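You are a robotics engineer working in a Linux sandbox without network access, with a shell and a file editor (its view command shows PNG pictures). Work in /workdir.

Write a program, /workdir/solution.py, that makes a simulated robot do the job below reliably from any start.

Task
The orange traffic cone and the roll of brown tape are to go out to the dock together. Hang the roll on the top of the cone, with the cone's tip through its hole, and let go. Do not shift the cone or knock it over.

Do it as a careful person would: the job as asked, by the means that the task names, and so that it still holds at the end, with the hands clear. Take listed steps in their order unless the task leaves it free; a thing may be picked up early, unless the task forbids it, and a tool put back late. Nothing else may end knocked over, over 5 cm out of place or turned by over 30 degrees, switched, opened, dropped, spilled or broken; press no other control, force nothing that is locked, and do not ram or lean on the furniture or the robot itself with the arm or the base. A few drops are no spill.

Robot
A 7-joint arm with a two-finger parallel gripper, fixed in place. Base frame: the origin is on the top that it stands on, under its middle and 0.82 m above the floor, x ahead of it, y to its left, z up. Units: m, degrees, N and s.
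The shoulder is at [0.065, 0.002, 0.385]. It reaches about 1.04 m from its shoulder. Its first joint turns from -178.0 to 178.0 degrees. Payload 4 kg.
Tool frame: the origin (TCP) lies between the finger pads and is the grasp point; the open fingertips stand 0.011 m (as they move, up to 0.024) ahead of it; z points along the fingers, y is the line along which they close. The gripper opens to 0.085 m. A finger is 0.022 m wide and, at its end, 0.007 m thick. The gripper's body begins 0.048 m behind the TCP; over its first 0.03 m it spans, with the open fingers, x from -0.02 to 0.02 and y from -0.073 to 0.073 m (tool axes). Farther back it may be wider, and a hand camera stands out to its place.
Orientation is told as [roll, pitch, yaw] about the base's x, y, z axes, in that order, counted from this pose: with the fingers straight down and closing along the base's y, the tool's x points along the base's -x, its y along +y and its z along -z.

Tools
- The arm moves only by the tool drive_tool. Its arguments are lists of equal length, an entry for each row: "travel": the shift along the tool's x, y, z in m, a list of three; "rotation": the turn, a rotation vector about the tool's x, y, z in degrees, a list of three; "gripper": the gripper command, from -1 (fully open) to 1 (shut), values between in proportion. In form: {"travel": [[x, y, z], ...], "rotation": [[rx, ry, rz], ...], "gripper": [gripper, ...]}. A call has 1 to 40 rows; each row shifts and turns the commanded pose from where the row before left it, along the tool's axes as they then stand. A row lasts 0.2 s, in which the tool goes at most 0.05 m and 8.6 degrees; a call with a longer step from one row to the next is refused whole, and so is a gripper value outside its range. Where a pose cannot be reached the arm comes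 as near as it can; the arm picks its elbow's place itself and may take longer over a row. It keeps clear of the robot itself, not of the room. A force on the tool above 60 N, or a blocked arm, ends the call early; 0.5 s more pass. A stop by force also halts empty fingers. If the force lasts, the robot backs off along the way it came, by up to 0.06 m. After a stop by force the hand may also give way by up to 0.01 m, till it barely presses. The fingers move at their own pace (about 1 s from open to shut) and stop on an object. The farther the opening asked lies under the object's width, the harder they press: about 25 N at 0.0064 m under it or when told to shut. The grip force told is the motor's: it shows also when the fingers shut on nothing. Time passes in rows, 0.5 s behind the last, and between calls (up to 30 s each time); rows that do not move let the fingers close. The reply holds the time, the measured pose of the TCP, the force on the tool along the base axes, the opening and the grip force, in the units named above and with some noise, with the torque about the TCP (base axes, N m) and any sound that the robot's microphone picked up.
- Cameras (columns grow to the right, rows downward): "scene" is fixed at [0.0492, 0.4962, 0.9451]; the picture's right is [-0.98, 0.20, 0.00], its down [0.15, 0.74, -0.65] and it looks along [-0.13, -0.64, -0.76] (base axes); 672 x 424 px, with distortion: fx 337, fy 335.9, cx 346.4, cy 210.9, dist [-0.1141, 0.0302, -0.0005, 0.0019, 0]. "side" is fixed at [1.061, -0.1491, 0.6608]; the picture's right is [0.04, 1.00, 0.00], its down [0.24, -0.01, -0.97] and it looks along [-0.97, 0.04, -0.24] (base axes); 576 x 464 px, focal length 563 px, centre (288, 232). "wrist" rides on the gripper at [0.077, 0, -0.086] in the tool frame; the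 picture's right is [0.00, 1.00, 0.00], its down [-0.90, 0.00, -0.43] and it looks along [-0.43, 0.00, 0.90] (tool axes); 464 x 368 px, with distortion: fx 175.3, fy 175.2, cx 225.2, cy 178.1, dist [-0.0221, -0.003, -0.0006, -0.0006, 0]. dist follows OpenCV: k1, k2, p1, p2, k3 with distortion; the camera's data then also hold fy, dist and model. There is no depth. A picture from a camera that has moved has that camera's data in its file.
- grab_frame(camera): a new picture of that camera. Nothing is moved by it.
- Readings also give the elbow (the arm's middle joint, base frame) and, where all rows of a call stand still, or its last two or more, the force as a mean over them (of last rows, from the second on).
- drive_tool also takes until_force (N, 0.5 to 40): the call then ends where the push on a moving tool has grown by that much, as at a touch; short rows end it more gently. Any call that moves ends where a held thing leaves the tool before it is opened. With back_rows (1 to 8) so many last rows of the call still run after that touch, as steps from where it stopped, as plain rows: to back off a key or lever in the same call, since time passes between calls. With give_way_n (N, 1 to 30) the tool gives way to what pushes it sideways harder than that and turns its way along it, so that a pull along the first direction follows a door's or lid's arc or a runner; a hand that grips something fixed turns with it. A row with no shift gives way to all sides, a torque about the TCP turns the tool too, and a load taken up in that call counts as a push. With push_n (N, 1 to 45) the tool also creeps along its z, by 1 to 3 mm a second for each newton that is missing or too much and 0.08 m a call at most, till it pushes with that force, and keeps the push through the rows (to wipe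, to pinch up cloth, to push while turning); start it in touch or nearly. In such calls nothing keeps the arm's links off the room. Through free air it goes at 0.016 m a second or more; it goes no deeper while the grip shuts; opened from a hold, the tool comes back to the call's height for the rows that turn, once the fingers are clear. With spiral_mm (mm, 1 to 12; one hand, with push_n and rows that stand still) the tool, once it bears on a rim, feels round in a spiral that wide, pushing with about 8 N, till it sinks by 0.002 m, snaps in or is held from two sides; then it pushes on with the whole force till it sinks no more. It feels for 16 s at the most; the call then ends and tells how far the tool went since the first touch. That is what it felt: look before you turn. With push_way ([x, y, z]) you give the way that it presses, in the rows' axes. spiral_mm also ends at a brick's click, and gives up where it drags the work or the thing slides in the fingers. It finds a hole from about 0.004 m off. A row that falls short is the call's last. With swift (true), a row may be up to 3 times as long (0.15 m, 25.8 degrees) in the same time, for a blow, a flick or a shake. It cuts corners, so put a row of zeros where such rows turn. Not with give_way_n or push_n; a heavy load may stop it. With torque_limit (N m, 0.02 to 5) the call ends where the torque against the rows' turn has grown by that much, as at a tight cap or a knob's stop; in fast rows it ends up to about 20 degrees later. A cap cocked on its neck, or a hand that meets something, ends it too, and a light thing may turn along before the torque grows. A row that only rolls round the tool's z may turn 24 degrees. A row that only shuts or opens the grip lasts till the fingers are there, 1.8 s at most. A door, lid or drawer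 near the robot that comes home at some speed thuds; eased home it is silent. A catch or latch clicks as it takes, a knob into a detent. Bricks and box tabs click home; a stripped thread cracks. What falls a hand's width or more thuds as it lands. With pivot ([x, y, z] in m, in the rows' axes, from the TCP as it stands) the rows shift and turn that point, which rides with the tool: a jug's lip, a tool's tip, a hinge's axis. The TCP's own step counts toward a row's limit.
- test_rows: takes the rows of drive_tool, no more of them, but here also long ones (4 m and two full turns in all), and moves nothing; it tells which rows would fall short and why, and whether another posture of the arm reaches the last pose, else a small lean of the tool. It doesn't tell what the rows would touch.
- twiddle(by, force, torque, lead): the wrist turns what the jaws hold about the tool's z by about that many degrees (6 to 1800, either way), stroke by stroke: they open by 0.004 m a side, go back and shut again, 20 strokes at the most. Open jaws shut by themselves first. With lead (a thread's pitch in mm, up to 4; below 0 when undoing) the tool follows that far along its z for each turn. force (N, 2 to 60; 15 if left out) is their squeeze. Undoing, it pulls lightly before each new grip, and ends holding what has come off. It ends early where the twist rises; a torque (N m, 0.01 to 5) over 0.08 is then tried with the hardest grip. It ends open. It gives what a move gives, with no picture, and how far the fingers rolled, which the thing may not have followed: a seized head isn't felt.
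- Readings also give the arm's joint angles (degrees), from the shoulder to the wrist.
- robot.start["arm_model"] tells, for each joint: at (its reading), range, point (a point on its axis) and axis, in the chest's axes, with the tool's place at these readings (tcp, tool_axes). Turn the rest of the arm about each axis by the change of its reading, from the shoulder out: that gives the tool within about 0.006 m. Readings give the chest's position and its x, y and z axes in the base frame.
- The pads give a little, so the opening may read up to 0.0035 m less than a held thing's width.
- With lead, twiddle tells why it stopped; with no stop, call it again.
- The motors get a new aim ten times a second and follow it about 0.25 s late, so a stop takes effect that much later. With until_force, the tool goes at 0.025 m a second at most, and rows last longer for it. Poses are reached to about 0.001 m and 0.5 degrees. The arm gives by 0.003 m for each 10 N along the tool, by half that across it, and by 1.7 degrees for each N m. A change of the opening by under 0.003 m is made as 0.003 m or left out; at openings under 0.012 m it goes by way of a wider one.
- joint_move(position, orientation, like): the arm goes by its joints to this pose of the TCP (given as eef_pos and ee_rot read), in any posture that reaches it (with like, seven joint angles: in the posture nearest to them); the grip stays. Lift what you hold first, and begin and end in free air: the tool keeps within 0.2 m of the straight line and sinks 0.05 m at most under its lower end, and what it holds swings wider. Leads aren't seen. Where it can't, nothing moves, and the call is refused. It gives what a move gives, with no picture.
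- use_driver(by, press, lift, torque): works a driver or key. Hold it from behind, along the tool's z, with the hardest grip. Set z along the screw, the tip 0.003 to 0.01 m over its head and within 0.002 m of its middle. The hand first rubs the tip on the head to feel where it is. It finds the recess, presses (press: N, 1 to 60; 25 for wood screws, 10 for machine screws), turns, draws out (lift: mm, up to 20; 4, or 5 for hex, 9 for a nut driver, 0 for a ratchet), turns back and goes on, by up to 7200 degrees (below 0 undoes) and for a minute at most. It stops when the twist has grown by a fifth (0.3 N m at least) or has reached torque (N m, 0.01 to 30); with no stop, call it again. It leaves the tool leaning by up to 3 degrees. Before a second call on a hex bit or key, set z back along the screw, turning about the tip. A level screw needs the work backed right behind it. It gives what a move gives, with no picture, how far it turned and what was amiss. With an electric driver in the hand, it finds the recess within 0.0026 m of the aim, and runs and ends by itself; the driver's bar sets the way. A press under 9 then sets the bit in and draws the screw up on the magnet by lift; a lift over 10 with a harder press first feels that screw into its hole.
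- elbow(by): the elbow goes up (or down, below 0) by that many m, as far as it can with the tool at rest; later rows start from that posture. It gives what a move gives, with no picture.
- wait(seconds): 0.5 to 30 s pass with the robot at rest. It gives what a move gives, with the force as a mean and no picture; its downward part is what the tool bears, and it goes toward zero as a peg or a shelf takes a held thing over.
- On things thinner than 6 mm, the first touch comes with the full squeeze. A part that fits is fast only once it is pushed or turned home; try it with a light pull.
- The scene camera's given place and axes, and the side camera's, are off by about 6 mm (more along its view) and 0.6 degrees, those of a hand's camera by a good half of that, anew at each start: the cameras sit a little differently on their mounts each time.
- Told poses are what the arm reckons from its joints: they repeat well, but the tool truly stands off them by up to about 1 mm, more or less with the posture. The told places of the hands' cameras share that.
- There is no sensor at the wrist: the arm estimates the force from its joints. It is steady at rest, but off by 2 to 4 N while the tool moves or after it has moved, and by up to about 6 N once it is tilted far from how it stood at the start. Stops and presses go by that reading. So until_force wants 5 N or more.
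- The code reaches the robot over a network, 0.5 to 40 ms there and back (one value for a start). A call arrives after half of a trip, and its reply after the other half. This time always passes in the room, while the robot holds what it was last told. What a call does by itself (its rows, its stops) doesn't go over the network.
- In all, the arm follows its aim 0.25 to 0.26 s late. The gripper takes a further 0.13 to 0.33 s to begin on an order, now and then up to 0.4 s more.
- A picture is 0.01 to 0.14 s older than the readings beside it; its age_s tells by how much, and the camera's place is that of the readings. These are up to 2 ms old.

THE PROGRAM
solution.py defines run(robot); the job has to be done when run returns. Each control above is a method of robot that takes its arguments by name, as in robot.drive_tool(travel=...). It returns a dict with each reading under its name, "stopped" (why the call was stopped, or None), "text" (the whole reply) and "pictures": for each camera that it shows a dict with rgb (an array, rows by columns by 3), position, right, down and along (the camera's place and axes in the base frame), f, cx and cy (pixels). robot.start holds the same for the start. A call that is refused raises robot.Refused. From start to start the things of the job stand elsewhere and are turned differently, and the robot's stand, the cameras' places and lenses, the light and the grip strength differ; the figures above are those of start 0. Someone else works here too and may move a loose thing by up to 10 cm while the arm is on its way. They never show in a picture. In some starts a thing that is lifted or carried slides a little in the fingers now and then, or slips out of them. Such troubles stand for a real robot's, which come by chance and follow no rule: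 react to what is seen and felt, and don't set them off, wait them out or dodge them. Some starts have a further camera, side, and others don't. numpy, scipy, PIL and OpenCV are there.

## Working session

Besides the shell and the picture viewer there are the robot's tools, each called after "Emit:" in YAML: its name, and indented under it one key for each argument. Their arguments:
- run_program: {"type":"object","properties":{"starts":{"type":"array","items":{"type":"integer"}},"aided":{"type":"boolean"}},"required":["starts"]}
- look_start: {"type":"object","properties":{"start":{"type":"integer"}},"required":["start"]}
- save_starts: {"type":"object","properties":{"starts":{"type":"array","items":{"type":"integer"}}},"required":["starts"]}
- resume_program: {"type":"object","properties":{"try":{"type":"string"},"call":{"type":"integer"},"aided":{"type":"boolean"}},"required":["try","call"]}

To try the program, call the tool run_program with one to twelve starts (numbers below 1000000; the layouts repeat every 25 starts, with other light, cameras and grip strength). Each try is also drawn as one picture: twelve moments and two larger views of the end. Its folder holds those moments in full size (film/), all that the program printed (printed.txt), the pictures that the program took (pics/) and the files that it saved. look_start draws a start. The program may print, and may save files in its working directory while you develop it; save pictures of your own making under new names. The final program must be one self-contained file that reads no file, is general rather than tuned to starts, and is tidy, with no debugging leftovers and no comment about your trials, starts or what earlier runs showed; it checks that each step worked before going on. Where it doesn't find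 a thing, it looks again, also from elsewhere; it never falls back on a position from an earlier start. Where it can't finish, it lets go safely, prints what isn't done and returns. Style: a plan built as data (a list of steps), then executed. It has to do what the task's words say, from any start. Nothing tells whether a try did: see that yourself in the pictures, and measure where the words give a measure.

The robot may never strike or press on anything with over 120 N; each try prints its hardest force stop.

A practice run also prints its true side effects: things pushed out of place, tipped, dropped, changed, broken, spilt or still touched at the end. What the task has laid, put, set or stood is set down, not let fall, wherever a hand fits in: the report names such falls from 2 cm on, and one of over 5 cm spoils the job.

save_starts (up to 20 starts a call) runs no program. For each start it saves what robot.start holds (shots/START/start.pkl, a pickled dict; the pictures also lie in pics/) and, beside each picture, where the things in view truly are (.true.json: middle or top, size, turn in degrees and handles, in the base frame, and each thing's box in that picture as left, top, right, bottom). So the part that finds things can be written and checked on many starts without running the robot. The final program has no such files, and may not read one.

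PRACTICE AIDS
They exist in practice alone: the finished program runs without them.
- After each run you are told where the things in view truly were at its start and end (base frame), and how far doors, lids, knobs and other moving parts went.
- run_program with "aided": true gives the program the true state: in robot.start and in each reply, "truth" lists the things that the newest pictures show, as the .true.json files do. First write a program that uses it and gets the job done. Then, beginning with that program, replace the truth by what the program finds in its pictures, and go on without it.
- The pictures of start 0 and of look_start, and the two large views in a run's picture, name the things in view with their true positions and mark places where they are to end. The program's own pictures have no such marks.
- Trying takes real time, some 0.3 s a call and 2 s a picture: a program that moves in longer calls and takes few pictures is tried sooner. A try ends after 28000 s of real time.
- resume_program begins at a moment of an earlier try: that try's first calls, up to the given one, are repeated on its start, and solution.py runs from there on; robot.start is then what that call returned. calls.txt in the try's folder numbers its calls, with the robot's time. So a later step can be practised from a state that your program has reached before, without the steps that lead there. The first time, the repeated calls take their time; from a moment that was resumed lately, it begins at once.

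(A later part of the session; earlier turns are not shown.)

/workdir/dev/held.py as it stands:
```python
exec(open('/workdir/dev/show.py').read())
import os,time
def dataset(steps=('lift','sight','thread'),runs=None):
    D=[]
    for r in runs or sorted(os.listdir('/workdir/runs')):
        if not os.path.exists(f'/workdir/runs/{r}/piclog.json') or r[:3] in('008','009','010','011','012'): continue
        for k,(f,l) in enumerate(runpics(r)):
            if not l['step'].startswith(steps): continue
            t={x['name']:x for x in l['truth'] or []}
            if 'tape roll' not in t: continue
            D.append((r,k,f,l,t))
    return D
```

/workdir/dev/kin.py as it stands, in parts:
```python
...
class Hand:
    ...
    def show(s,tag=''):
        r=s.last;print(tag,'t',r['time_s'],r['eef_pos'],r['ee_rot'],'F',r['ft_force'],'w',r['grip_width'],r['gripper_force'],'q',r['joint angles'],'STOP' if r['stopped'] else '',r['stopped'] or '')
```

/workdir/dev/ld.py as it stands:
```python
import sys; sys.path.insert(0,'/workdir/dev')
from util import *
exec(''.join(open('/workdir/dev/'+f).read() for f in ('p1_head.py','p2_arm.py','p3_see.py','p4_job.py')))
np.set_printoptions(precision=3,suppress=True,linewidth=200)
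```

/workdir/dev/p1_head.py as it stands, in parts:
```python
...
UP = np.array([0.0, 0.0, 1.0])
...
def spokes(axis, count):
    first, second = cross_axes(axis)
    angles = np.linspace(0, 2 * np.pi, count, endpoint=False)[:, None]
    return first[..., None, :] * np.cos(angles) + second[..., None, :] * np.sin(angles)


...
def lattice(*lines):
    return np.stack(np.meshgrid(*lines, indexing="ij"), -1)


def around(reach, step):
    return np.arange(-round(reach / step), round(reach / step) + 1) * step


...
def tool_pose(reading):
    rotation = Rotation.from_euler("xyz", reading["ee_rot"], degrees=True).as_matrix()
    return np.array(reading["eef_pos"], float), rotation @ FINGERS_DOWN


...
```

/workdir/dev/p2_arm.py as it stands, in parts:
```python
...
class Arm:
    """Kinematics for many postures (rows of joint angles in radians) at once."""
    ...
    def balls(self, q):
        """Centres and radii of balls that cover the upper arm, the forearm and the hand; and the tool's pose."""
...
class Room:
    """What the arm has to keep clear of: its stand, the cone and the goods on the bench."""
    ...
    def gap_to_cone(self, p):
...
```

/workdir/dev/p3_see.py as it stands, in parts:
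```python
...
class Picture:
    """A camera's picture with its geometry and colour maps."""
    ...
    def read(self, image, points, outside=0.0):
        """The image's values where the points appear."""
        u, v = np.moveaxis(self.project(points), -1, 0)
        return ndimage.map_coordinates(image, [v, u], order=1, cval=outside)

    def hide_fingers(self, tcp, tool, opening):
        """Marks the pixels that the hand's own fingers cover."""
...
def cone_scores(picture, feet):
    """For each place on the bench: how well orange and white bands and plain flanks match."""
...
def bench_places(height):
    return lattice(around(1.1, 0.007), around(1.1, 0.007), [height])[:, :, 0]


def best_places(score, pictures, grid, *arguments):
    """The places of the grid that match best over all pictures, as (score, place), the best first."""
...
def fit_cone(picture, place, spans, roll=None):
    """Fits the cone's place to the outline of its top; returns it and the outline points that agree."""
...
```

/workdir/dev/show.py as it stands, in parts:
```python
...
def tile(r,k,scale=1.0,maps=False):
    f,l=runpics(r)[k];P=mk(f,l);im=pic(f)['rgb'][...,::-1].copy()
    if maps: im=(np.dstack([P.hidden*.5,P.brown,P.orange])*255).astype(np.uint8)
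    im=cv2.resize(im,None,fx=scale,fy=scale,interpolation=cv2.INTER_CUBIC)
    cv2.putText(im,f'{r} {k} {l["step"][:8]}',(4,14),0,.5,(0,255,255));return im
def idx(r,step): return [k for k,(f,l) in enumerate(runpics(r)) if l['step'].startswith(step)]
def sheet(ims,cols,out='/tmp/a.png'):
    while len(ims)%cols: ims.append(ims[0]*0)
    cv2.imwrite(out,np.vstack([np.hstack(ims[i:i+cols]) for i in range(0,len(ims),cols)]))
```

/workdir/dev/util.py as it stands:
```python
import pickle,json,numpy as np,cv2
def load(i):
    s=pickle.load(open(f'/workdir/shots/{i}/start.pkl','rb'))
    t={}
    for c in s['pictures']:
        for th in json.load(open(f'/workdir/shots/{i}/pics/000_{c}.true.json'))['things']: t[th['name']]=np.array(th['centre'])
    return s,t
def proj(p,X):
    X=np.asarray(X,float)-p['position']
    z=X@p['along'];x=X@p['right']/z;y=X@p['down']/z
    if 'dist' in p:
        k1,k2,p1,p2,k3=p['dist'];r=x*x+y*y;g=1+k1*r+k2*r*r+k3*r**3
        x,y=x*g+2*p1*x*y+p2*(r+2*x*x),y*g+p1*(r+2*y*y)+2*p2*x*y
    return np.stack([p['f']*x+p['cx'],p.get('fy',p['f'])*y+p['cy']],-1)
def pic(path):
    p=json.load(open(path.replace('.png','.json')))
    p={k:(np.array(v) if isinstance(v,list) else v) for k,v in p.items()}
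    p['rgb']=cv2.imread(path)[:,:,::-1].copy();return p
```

```bash
cd /workdir/runs; for s in 42 43 44 45 46 47 49 51; do echo == $s; grep -E "lowered 0.44|lowered 0.45|open|cone" 019_start$s/notes.txt | cut -c1-220; done; cat ../dev/show.py ../dev/rl.py
```

```text
== 42
   3 0s coarse cone 1.1541 [0.385 0.021 0.   ] 
   38 52s cone [0.385 0.021 0.   ] [0.289 0.165 0.   ] [0.385 0.021 0.   ] 0 [0 0] ERR [-3.  3.]
   40 54s cone [0.385 0.021 0.   ] [0.397 0.025 0.   ] [0.3895 0.0186 0.    ] 73 [-0.7238  0.2978] ERR [1.5 0.6]
   43 59s cone [0.3888 0.0179 0.    ] 36 [-0.0313  0.0329] ERR [ 0.8 -0.1]
   46 62s cone [0.389  0.0169 0.    ] 43 [-0.141   0.1191] ERR [ 1.  -1.1]
   49 65s lowered 0.4398 [-0.0004  0.0001  0.0005] [ 0.8  3.4 -0.1] None roll-cone [ 1. -4.] z 0.442 tilt 6 cone [0.388 0.018] 0
   51 67s open [-0.6  0.8 -0.6] 0.0255 roll-cone [ 0. -3.] z 0.431 tilt 6 cone [0.388 0.018] 0
== 43
   3 0s coarse cone 1.4496 [0.434 0.049 0.   ] 
   31 40s cone [0.434 0.049 0.   ] [0.306 0.173 0.   ] [0.43   0.0553 0.    ] 41 [-0.0985  0.1092] ERR [-1.   3.3]
   34 44s cone [0.4295 0.0549 0.    ] 45 [-0.0957  0.107 ] ERR [-1.5  2.9]
   37 47s cone [0.4295 0.0537 0.    ] 42 [-0.1626  0.1529] ERR [-1.5  1.7]
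   40 50s lowered 0.4469 [-0.0004 -0.0002  0.0002] [ 0.9 -2.2 -2.6] None roll-cone [ 0. -4.] z 0.447 tilt 5 cone [0.431 0.052] 0
   42 51s open [ 0.9 -1.8 -1.6] 0.0252 roll-cone [-1. -2.] z 0.43 tilt 4 cone [0.431 0.052] 0
== 44
   3 0s coarse cone 1.2608 [0.322 0.112 0.   ] 
   80 117s cone [0.322 0.112 0.   ] [0.322 0.104 0.   ] [0.3206 0.1037 0.    ] 22 [-0.0005  0.004 ] ERR [-0.4 -1.3]
   82 119s cone [0.322 0.112 0.   ] [0.322 0.104 0.   ] [0.3213 0.1039 0.    ] 90 [-0.3315  0.114 ] ERR [ 0.3 -1.1]
   85 124s cone [0.3203 0.1034 0.    ] 33 [0.0131 0.0233] ERR [-0.7 -1.6]
   88 127s cone [0.3204 0.1027 0.    ] 38 [-0.0826  0.1057] ERR [-0.6 -2.3]
   91 130s lowered 0.4371 [ 0.0009  0.0002 -0.0008] [-0.5 -0.6  0. ] None roll-cone [ 0. -3.] z 0.436 tilt 6 cone [0.321 0.105] 0
   93 132s open [-0.8 -0.8  0.8] 0.0253 roll-cone [ 0. -3.] z 0.43 tilt 6 cone [0.321 0.105] 0
== 45
   3 0s coarse cone 1.2196 [0.294 0.084 0.   ] 
   35 48s cone [0.294 0.084 0.   ] [0.434 0.012 0.   ] [0.2982 0.1008 0.    ] 25 [0.0112 0.0311] ERR [-0.8  2.8]
   37 51s cone [0.294 0.084 0.   ] [0.302 0.1   0.   ] [0.2984 0.0989 0.    ] 91 [-0.559   0.1463] ERR [-0.6  0.9]
   40 56s cone [0.2988 0.0999 0.    ] 40 [-0.1447  0.2586] ERR [-0.2  1.9]
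   43 59s cone [0.2985 0.1    0.    ] 42 [-0.176   0.1777] ERR [-0.5  2. ]
   46 62s lowered 0.4412 [ 0.0008 -0.      0.0001] [ 0.6  0.8 -0.7] None roll-cone [-3.  3.] z 0.441 tilt 6 cone [0.299 0.098] 0
   48 64s open [0.  1.2 0.1] 0.0253 roll-cone [-2.  2.] z 0.43 tilt 6 cone [0.299 0.098] 0
== 46
   3 0s coarse cone 1.1196 [0.413 0.056 0.   ] 
   32 39s cone [0.413 0.056 0.   ] [0.409 0.056 0.   ] [0.4082 0.0564 0.    ] 19 [-0.0033  0.0289] ERR [ 0.2 -1.6]
   34 42s cone [0.413 0.056 0.   ] [0.409 0.056 0.   ] [0.408  0.0556 0.    ] 92 [-0.4452  0.1532] ERR [ 0.  -2.4]
   37 47s cone [0.4081 0.0562 0.    ] 30 [0.0003 0.0174] ERR [ 0.1 -1.8]
   40 50s cone [0.4075 0.0554 0.    ] 32 [-0.0375  0.1212] ERR [-0.5 -2.6]
   43 53s lowered 0.4447 [-0.0002  0.0004 -0.    ] [ 0.7  0.7 -1.1] None roll-cone [-4.  2.] z 0.444 tilt 6 cone [0.408 0.058] 0
   45 54s open [-0.8  0.4  4. ] 0.0248 roll-cone [-2.  2.] z 0.429 tilt 5 cone [0.408 0.058] 0
== 47
   3 0s coarse cone 1.3326 [0.343 0.028 0.   ] 
   80 112s cone [0.343 0.028 0.   ] [ 0.375 -0.104  0.   ] [0.34   0.0439 0.    ] 23 [0.0148 0.0164] ERR [2.  3.9]
   82 115s cone [0.343 0.028 0.   ] [0.343 0.044 0.   ] [0.3411 0.0426 0.    ] 93 [-0.3932  0.0054] ERR [3.1 2.6]
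   85 120s cone [0.3402 0.0438 0.    ] 38 [-0.1082  0.1067] ERR [2.2 3.8]
   88 123s cone [0.3394 0.0437 0.    ] 43 [-0.0758  0.1333] ERR [1.4 3.7]
   91 126s lowered 0.4421 [ 0.0003 -0.0003  0.    ] [ 2.3 -0.6 -0.2] None roll-cone [-3.  2.] z 0.442 tilt 6 cone [0.338 0.04 ] 0
   93 127s open [0.2 0.3 1.3] 0.0252 roll-cone [-2.  2.] z 0.43 tilt 5 cone [0.338 0.04 ] 0
== 49
   3 0s coarse cone 1.4964 [0.287 0.091 0.   ] 
   33 47s cone [0.287 0.091 0.   ] [0.327 0.227 0.   ] [0.2777 0.0957 0.    ] 41 [-0.0874  0.1244] ERR [-3.3  2.7]
   36 50s cone [0.2774 0.0952 0.    ] 42 [-0.0377  0.0297] ERR [-3.6  2.2]
   39 54s cone [0.278  0.0941 0.    ] 41 [-0.0829  0.262 ] ERR [-3.   1.1]
   42 57s lowered 0.4456 [-0.      0.0002  0.    ] [-1.5 -0.4 -0.5] None roll-cone [ 0. -4.] z 0.446 tilt 5 cone [0.281 0.093] 0
   44 58s open [-1.9 -1.7 -0.6] 0.0255 roll-cone [ 1. -2.] z 0.43 tilt 4 cone [0.281 0.093] 0
== 51
   3 0s coarse cone 1.2075 [ 0.35  -0.007  0.   ] 
   40 51s cone [ 0.35  -0.007  0.   ] [ 0.25  -0.047  0.   ] [ 0.3535 -0.0024  0.    ] 37 [-0.082   0.0879] ERR [0.5 3.6]
   43 55s cone [ 0.3532 -0.0029  0.    ] 46 [-0.1683  0.1295] ERR [0.2 3.1]
   46 58s cone [ 0.3531 -0.0035  0.    ] 46 [-0.223   0.2056] ERR [0.1 2.5]
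   49 61s lowered 0.4457 [-0.0005  0.0002 -0.0007] [ 0.3 -1.7 -0.6] None roll-cone [-1. -3.] z 0.445 tilt 6 cone [ 0.353 -0.006] 0
   51 63s open [ 1.8 -1.5  2.4] 0.0259 roll-cone [ 0. -3.] z 0.428 tilt 5 cone [ 0.353 -0.006] 0
exec(open('/workdir/dev/ld.py').read());exec(open('/workdir/dev/rl.py').read())
def tile(r,k,scale=1.0,maps=False):
    f,l=runpics(r)[k];P=mk(f,l);im=pic(f)['rgb'][...,::-1].copy()
    if maps: im=(np.dstack([P.hidden*.5,P.brown,P.orange])*255).astype(np.uint8)
    im=cv2.resize(im,None,fx=scale,fy=scale,interpolation=cv2.INTER_CUBIC)
    cv2.putText(im,f'{r} {k} {l["step"][:8]}',(4,14),0,.5,(0,255,255));return im
def idx(r,step): return [k for k,(f,l) in enumerate(runpics(r)) if l['step'].startswith(step)]
def sheet(ims,cols,out='/tmp/a.png'):
    while len(ims)%cols: ims.append(ims[0]*0)
    cv2.imwrite(out,np.vstack([np.hstack(ims[i:i+cols]) for i in range(0,len(ims),cols)]))
import glob,json
def runpics(r):
    L=[l for l in json.load(open(f'/workdir/runs/{r}/piclog.json')) if l['cam']=='wrist']
    f=sorted(glob.glob(f'/workdir/runs/{r}/pics/*wrist.png'))[1:]
    return list(zip(f,L))
def mk(f,l,arm=None):
    P=Picture(pic(f)); tcp,tool=tool_pose(l['reading']); P.hide_fingers(tcp,tool,l['reading']['grip_width']); P.q=np.radians(l['reading']['joint angles']); P.file=f; P.log=l
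    return P
def triplets(r):
    a=runpics(r);out=[]
    for i in range(len(a)-2):
        p=[np.array(x[1]['reading']['eef_pos']) for x in a[i:i+3]]
        if abs(np.linalg.norm(p[1]-p[0])-.07)<.004 and abs(np.linalg.norm(p[2]-p[0])-.07)<.004 and a[i][1]['step'].startswith('find'): out.append(a[i:i+3])
    return out
```

```bash
cd /workdir/dev; cat ld.py; python3 - <<'E'
exec(open('/workdir/dev/show.py').read())
ims=[tile('019_start48',k,1.0) for k in idx('019_start48','reach')[:2]]
r='019_start50'
ims+=[tile(r,k,1.0) for k in sorted(idx(r,'reach')+idx(r,'straddle')+idx(r,'lift')+idx(r,'sight'))]
sheet(ims,3)
E
grep -n "19\b\|drive_tool" /workdir/runs/019_start48/printed.txt | head; ls /workdir/runs/019_start48
```

```text
import sys; sys.path.insert(0,'/workdir/dev')
from util import *
exec(''.join(open('/workdir/dev/'+f).read() for f in ('p1_head.py','p2_arm.py','p3_see.py','p4_job.py')))
np.set_printoptions(precision=3,suppress=True,linewidth=200)
10:   45 grasp [-0.2009  0.9796  0.    ] -1 30 [ 0.0531 19.6701  4.5388] [ 35.3254  73.307   57.2693  51.8284 -68.4171  48.788   24.9956] 
calls.txt
film
film.png
notes.txt
piclog.json
pics
printed.txt
solution.py
```

View /tmp/a.png

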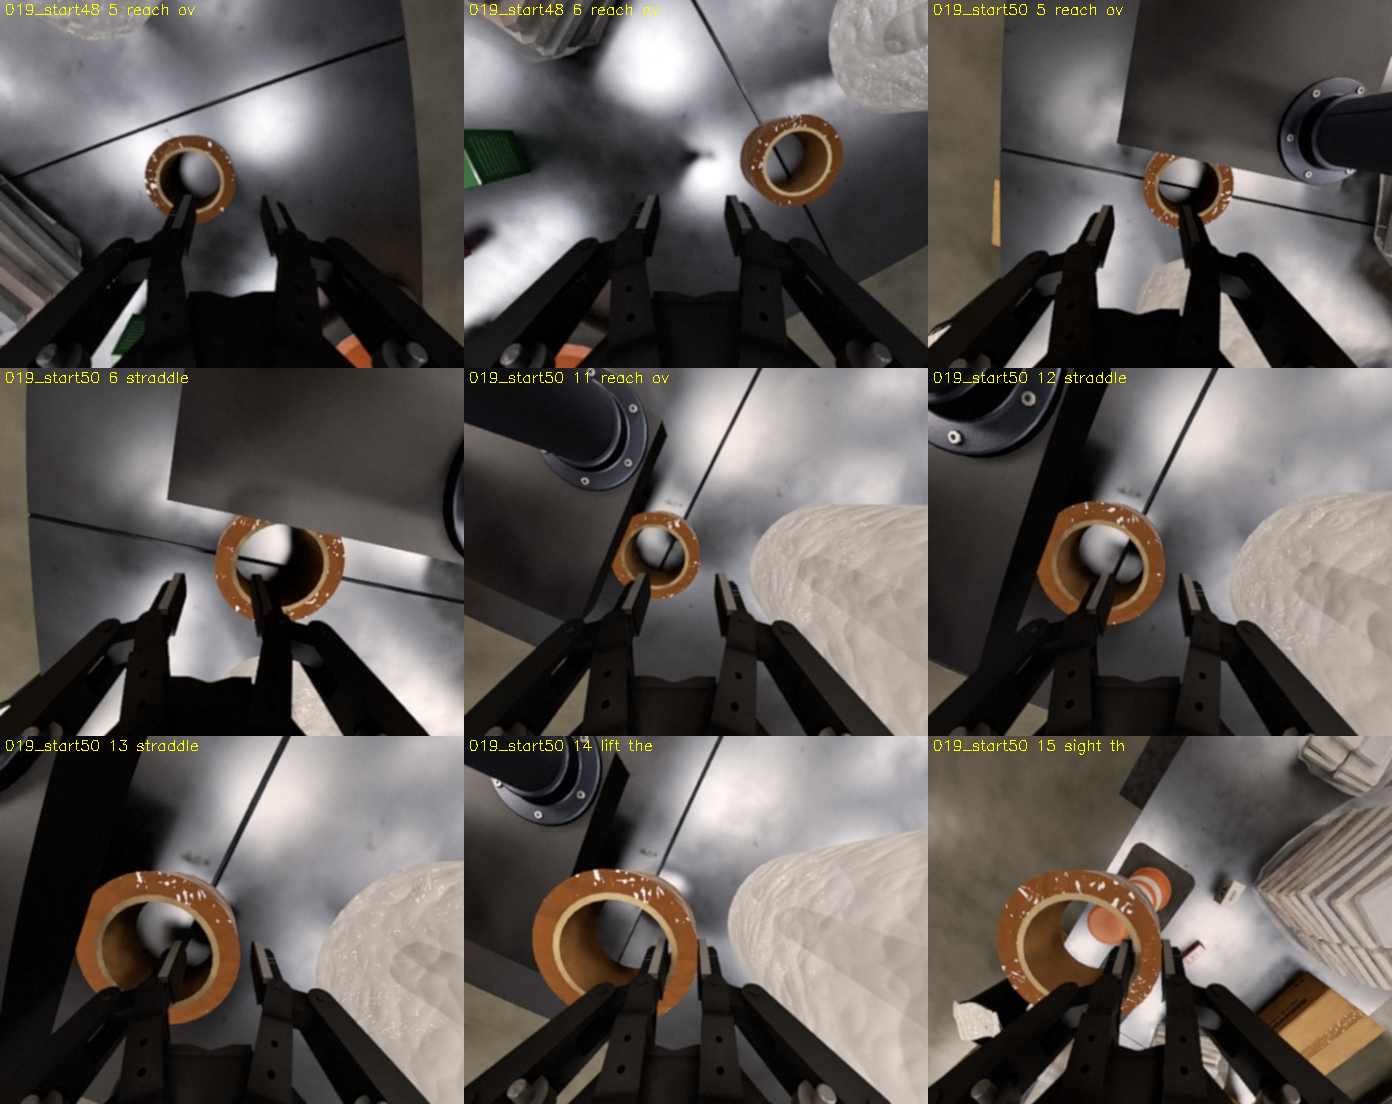

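View /workdir/runs/019_start48/film.png

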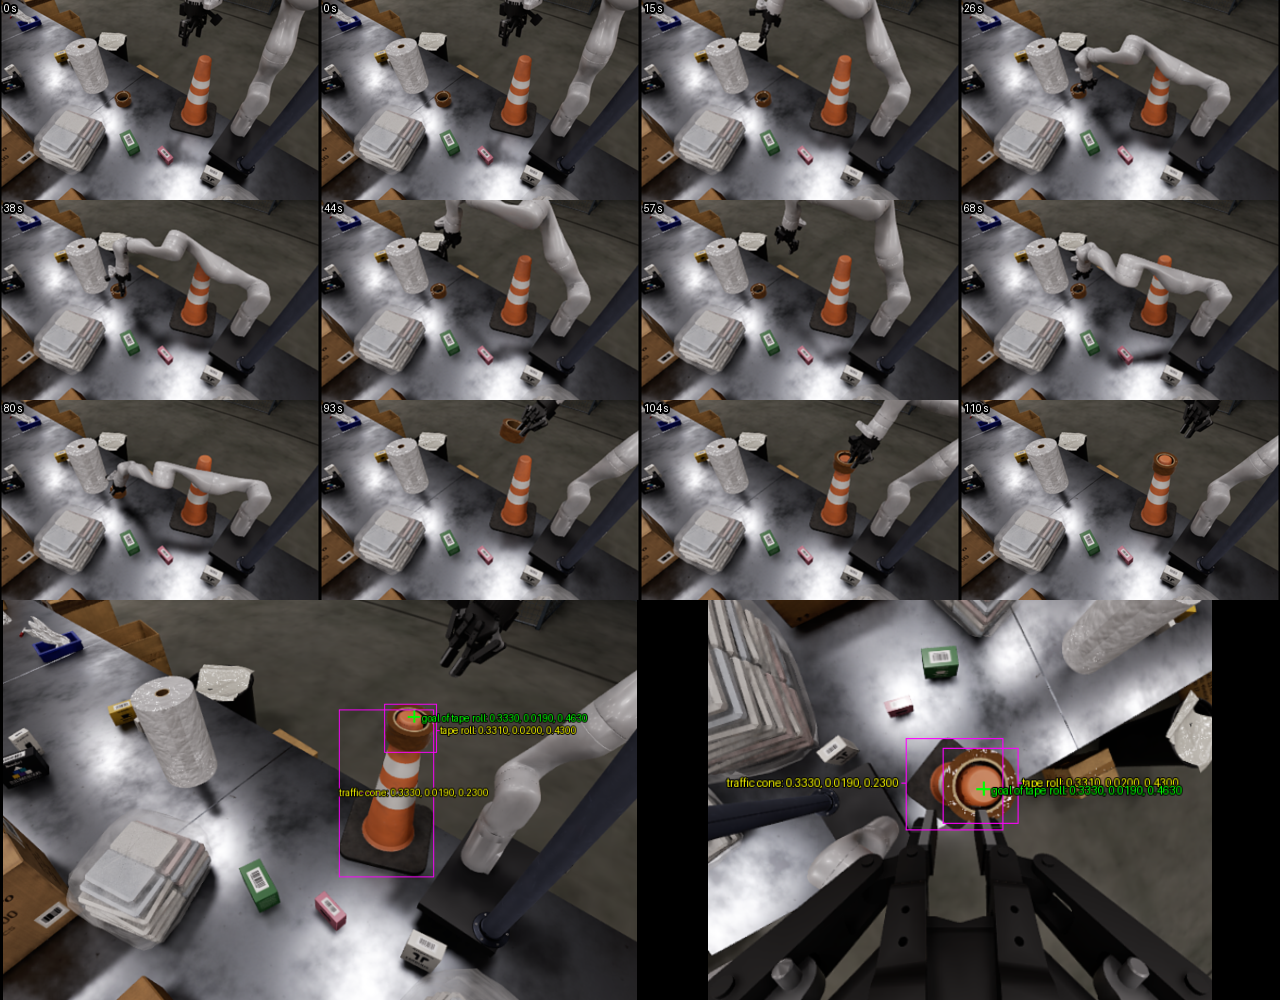

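```bash
cd /workdir/runs/019_start48; ls film pics | head -20; cat printed.txt | head -8; cat pics/021_wrist.json | head -c 1500
```

```text
film:
00_0s.png
01_0s.png
02_15s.png
03_26s.png
04_38s.png
05_44s.png
06_57s.png
07_68s.png
08_80s.png
09_93s.png
10_104s.png
11_110s.png

pics:
000_scene.json
000_scene.png
000_side.json
000_side.png
000_wrist.json
   13 survey 1.5787 [0.7851 0.2152 0.024 ] [0. 0. 1.] true [0.782 0.216 0.024] 0
   13 grasp [-0.3158 -0.9488  0.    ] 1 12 [ 0.0149 17.0631  4.726 ] [ 23.4925  65.1348  21.0874  46.1262 -14.1435  60.7292 -28.4702] 
straddle its wall: the hand met something on its way down
   20 grasp [-0.8348  0.5506  0.    ] -1 12 [ 0.0114 17.2791  6.2954] [ 24.6181  65.6688  27.4189  46.5582 -36.5951  65.298   56.3158] 
reach over the roll: the roll lies otherwise than planned for
reach over the roll: no clear way to the roll is known
   36 survey 1.5822 [0.8666 0.179  0.024 ] [0. 0. 1.] true [0.864 0.185 0.024] 0
reach over the roll: no clear way to the roll is known
{"position": [0.8229, 0.1533, 0.2544], "right": [-0.317, -0.9484, -0.0031], "down": [-0.9221, 0.3074, 0.235], "along": [-0.2219, 0.0774, -0.972], "f": 175.3, "cx": 225.2, "cy": 178.1, "fy": 175.2, "dist": [-0.0221, -0.003, -0.0006, -0.0006, 0], "model": "radial", "age_s": 0.125}
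```

```bash
cd /workdir; cat dev/p1_head.py dev/p2_arm.py > solution.py; cat >> solution.py <<'E'
def run(robot):
    s = robot.start
    print(s['text'])
    for c in ('scene', 'side', 'wrist'):
        r = robot.grab_frame(camera=c); print([(t['name'], t['centre']) for t in r['truth']])
    print(robot.wait(seconds=1)['text'])
E
```

```text
(no output)
```

Emit:
resume_program:
  try: "019_start48"
  call: 19
  aided: true

```text
start 48: the program ran to its end; ended at 28 s after 4 calls; force stops 0; side effects: dock cone is still touched; picture: runs/020_start48/film.png
truly, at the start (base frame, m): tape roll middle [0.782, 0.216, 0.024], turned -130.0 degrees; traffic cone middle [0.333, 0.019, 0.23], turned 113.0 degrees
truly, at the end (base frame, m): tape roll middle [0.864, 0.185, 0.024], turned -125.0 degrees; traffic cone middle [0.333, 0.019, 0.23], turned 113.0 degrees; film roll middle [1.08, 0.24, 0.17], turned 90.0 degrees; tea box middle [0.5, 0.42, 0.035], turned 160.0 degrees; bagged bundle middle [0.75, 0.62, 0.1], turned 110.0 degrees
time_s: 26.0
eef_pos: [0.7672, 0.1713, 0.093]
ee_rot: [-0.2, 12.5, 161.6]
ft_force: [-0.9, -1.7, 0.9]
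moment: [0.36, -0.15, 0.13]
grip_width: 0.0483
gripper_force: 0.0
joint angles: [23.4, 69.1, 19.8, 49.2, -14.1, 53.2, -28.7]
elbow: [0.424, 0.1509, 0.5329]
joints allow a turn about the tool's z of: [160.0, -230.0]
the upper arm leant on something, up to 20 N
chest position: [0.0, -0.0, 0.3847]
chest axes: [[1.0, 0.0, 0.0], [0.0, 1.0, 0.0], [0.0, 0.0, 1.0]]
stops so far: 1
stopped in row 14: the arm was blocked; the commanded pose is now the measured one
[('tape roll', [0.864, 0.185, 0.024]), ('traffic cone', [0.333, 0.019, 0.23]), ('film roll', [1.08, 0.24, 0.17]), ('tea box', [0.5, 0.42, 0.035]), ('bagged bundle', [0.75, 0.62, 0.1])]
[('tape roll', [0.864, 0.185, 0.024]), ('traffic cone', [0.333, 0.019, 0.23]), ('film roll', [1.08, 0.24, 0.17]), ('tea box', [0.5, 0.42, 0.035]), ('bagged bundle', [0.75, 0.62, 0.1])]
[('tape roll', [0.864, 0.185, 0.024]), ('traffic cone', [0.333, 0.019, 0.23]), ('film roll', [1.08, 0.24, 0.17]), ('tea box', [0.5, 0.42, 0.035]), ('bagged bundle', [0.75, 0.62, 0.1])]
time_s: 27.6
eef_pos: [0.7673, 0.1714, 0.0932]
ee_rot: [-0.1, 12.5, 161.6]
ft_force: [-0.5, -0.3, 0.5]
mean force: [-0.87, -0.94, -0.05]
moment: [0.17, -0.08, -0.06]
grip_width: 0.0483
gripper_force: 0.1
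joint angles: [23.4, 69.1, 19.8, 49.2, -14.0, 53.2, -28.7]
elbow: [0.424, 0.1509, 0.5329]
the upper arm leant on something, up to 10 N
chest position: [0.0, -0.0, 0.3847]
chest axes: [[1.0, 0.0, 0.0], [0.0, 1.0, 0.0], [0.0, 0.0, 1.0]]
stops so far: 1
```

```bash
cd /workdir/dev; cat util.py | head -50; ls ../shots | head -80 | tr '\n' ' '; python3 - <<'E'
exec(open('/workdir/dev/ld.py').read())
import pickle
st=pickle.load(open('/workdir/shots/23/start.pkl','rb'))
print(st.keys())
arm=Arm(st);room=Room(arm)
q=np.radians([[23.4, 69.1, 19.8, 49.2, -14.1, 53.2, -28.7],[ 23.4925,65.1348,21.0874,46.1262,-14.1435,60.7292,-28.4702]])
for c in ([0.333,0.019,0],[0.343,0.007,0]):
    room.cone=np.array(c);cen,rad,tcp,tool=arm.balls(q);print(tcp,(room.gap_to_cone(cen)-rad)[:,:10])
E
grep -l "leant" ../runs/*/printed.txt; grep -h "met something" ../runs/*/printed.txt | sort | uniq -c;  grep -l "met something" ../runs/*/printed.txt
```

```text
import pickle,json,numpy as np,cv2
def load(i):
    s=pickle.load(open(f'/workdir/shots/{i}/start.pkl','rb'))
    t={}
    for c in s['pictures']:
        for th in json.load(open(f'/workdir/shots/{i}/pics/000_{c}.true.json'))['things']: t[th['name']]=np.array(th['centre'])
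    return s,t
def proj(p,X):
    X=np.asarray(X,float)-p['position']
    z=X@p['along'];x=X@p['right']/z;y=X@p['down']/z
    if 'dist' in p:
        k1,k2,p1,p2,k3=p['dist'];r=x*x+y*y;g=1+k1*r+k2*r*r+k3*r**3
        x,y=x*g+2*p1*x*y+p2*(r+2*x*x),y*g+p1*(r+2*y*y)+2*p2*x*y
    return np.stack([p['f']*x+p['cx'],p.get('fy',p['f'])*y+p['cy']],-1)
def pic(path):
    p=json.load(open(path.replace('.png','.json')))
    p={k:(np.array(v) if isinstance(v,list) else v) for k,v in p.items()}
    p['rgb']=cv2.imread(path)[:,:,::-1].copy();return p
0 1 10 11 12 13 14 15 16 17 18 19 2 20 21 22 23 24 25 26 27 28 29 3 30 31 32 33 34 4 5 6 7 8 9 dict_keys(['stopped', 'text', 'time_s', 'eef_pos', 'ee_rot', 'ft_force', 'moment', 'grip_width', 'gripper_force', 'joint angles', 'elbow', 'chest position', 'chest axes', 'pictures', 'arm_model'])
[[0.767 0.171 0.093]
 [0.768 0.172 0.155]] [[0.124 0.076 0.033 0.002 0.006 0.041 0.09  0.146 0.172 0.201]
 [0.126 0.079 0.037 0.009 0.016 0.05  0.097 0.149 0.174 0.202]]
[[0.767 0.171 0.093]
 [0.768 0.172 0.155]] [[0.134 0.087 0.046 0.018 0.018 0.049 0.094 0.149 0.173 0.2  ]
 [0.136 0.091 0.051 0.024 0.027 0.057 0.102 0.153 0.175 0.202]]
../runs/020_start48/printed.txt
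      1 straddle its wall: the hand met something on its way down
../runs/019_start48/printed.txt
```

```bash
cd /workdir/dev; cat t6.py; cat > t7.py <<'E'
exec(open('/workdir/dev/ld.py').read())
for i in range(35):
    st,t=load(i)
    P=[Picture(d) for d in st['pictures'].values()]
    W=Picture(st['pictures']['wrist']); tcp,tool=tool_pose(st); W.hide_fingers(tcp,tool,st['grip_width'])
    sc,c=best_places(cone_scores,P,bench_places(0.0))[0]
    feet=c+lattice(around(0.15,0.004),around(0.15,0.004),[0.0]).reshape(-1,3)
    g=[c,*(c+0.014*spokes(UP,6)),feet[np.argmax(cone_scores(W,feet))]]
    p,n=max((fit_cone(W,x,(0.012,0.006,0.003,0.002)) for x in g),key=lambda f:f[1])
    tr=t['traffic cone']
    print(i,tr[:2],len(P),'coarse %.2f'%sc,(1e3*(c-tr)[:2]).round(),'fit',n,(1e3*(p-tr)[:2]).round())
E
python3 t7.py
python3 - <<'E'
import glob,json,numpy as np
for f in sorted(glob.glob('/workdir/runs/*/piclog.json')):
    L=json.load(open(f));c=[t['centre'] for l in L for t in (l.get('truth') or []) if t['name']=='traffic cone']
    if c and np.ptp(np.array(c),axis=0).max()>0.002: print(f,np.ptp(np.array(c),axis=0))
E
```

```text
exec(open('/workdir/dev/held.py').read())
class Fake:
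    Refused=RuntimeError
    def __init__(s,st): s.start=st
Job.note=lambda s,*a,**k:None
BITE=0.019
for n in range(25):
    st,t=load(n);job=Job(Fake(st));job.room.cone=t['traffic cone']*[1,1,0];job.room.set_heights(job.room.heights*0);job.travel=lambda g:None
    row=[]
    for slant in (5,12,20,30):
        o=[]
        for side in (1,-1):
            tcp,tool=wall_grasp(np.zeros(3),UP,heading(0),side,slant);job.room.load=tool.T@-tcp,tool.T@UP
            try: job.carry_to_cone();o.append('%2.0f'%job.planner.last[1])
            except Setback: o.append('--')
        ways=[]
        for out in spokes(UP,24):
            for side in (1,-1):
                tcp,tool=wall_grasp(t['tape roll'],UP,out,side,slant);ways.append((tcp+np.array([.1*UP,.05*UP,0*UP]),tool))
        job.room.load=None
        c=job.planner.choose(ways,job.hand.joints,at_bench=True)
        row.append('%d: %s pick %s'%(slant,'/'.join(o),'   --   ' if c is None else '%.3f %2.0f'%job.planner.last[:2]))
    print('%2d'%n,t['traffic cone'][:2],t['tape roll'][:2],' | '.join(row))
print(np.degrees(job.arm.low),np.degrees(job.arm.high))
0 [ 0.131 -0.396] 3 coarse 0.97 [-33. -10.] fit 0 [-33. -10.]
1 [ 0.353 -0.006] 3 coarse 1.41 [ 11. -22.] fit 83 [-0. -3.]
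2 [0.329 0.021] 3 coarse 1.40 [ 7. -7.] fit 96 [ 4. -3.]
3 [ 0.374 -0.002] 3 coarse 1.39 [ 4. -5.] fit 98 [-6.  4.]
4 [0.317 0.167] 3 coarse 1.32 [-9.  8.] fit 31 [4. 2.]
5 [0.306 0.017] 3 coarse 1.21 [-5.  4.] fit 83 [6. 0.]
6 [ 0.407 -0.161] 3 coarse 1.34 [-1.  7.] fit 89 [ 4. -1.]
7 [0.436 0.107] 3 coarse 1.26 [-2. -2.] fit 62 [-7. -2.]
8 [0.408 0.057] 3 coarse 1.47 [12. -8.] fit 91 [-2.  1.]
9 [0.332 0.04 ] 3 coarse 1.15 [4. 2.] fit 81 [4. 1.]
10 [0.319 0.12 ] 3 coarse 1.44 [ 3. -8.] fit 45 [-2.  0.]
11 [0.223 0.215] 3 coarse 1.40 [-6.  2.] fit 37 [-5.  4.]
12 [0.535 0.126] 3 coarse 1.38 [4. 7.] fit 29 [-4. -3.]
13 [0.417 0.311] 3 coarse 1.43 [ 3. 11.] fit 49 [2. 5.]
14 [0.349 0.033] 3 coarse 1.41 [ 1. -5.] fit 64 [-1. -1.]
15 [0.503 0.128] 3 coarse 1.33 [ 1. -2.] fit 32 [-2. -2.]
16 [0.277 0.17 ] 3 coarse 1.13 [ 10. -16.] fit 85 [ 4. -4.]
17 [0.388 0.018] 3 coarse 1.46 [  4. -11.] fit 71 [-0.  2.]
18 [0.431 0.052] 3 coarse 1.46 [  3. -10.] fit 88 [-4. -3.]
19 [0.321 0.105] 3 coarse 1.37 [-6. 14.] fit 98 [ 3. -3.]
20 [0.299 0.098] 3 coarse 1.36 [ 2. -7.] fit 84 [-2. -2.]
21 [0.408 0.058] 3 coarse 1.38 [-2. -9.] fit 54 [1. 2.]
22 [0.338 0.04 ] 3 coarse 1.44 [-2.  2.] fit 96 [-2.  3.]
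23 [0.333 0.019] 3 coarse 1.38 [3. 2.] fit 98 [ -4. -13.]
24 [0.281 0.093] 3 coarse 1.30 [-8. -9.] fit 91 [ 3. -5.]
25 [ 0.131 -0.396] 3 coarse 1.14 [ -5. -10.] fit 14 [-1.  0.]
26 [ 0.353 -0.006] 3 coarse 1.34 [-3.  6.] fit 96 [-1. -5.]
27 [0.329 0.021] 3 coarse 1.43 [ 0. -7.] fit 96 [ 0. -3.]
28 [ 0.374 -0.002] 3 coarse 1.45 [ 4. -5.] fit 99 [-3.  0.]
29 [0.317 0.167] 3 coarse 1.16 [-16.   8.] fit 29 [16. 24.]
30 [0.306 0.017] 3 coarse 1.38 [-12. -10.] fit 61 [ 4. -3.]
31 [ 0.407 -0.161] 3 coarse 1.31 [-1. -7.] fit 88 [3. 2.]
32 [0.436 0.107] 3 coarse 1.46 [-2.  5.] fit 74 [-0.  6.]
33 [0.408 0.057] 3 coarse 1.53 [ 5. -1.] fit 91 [-0. -6.]
34 [0.332 0.04 ] 3 coarse 1.32 [-3. -5.] fit 94 [-3.  0.]
```

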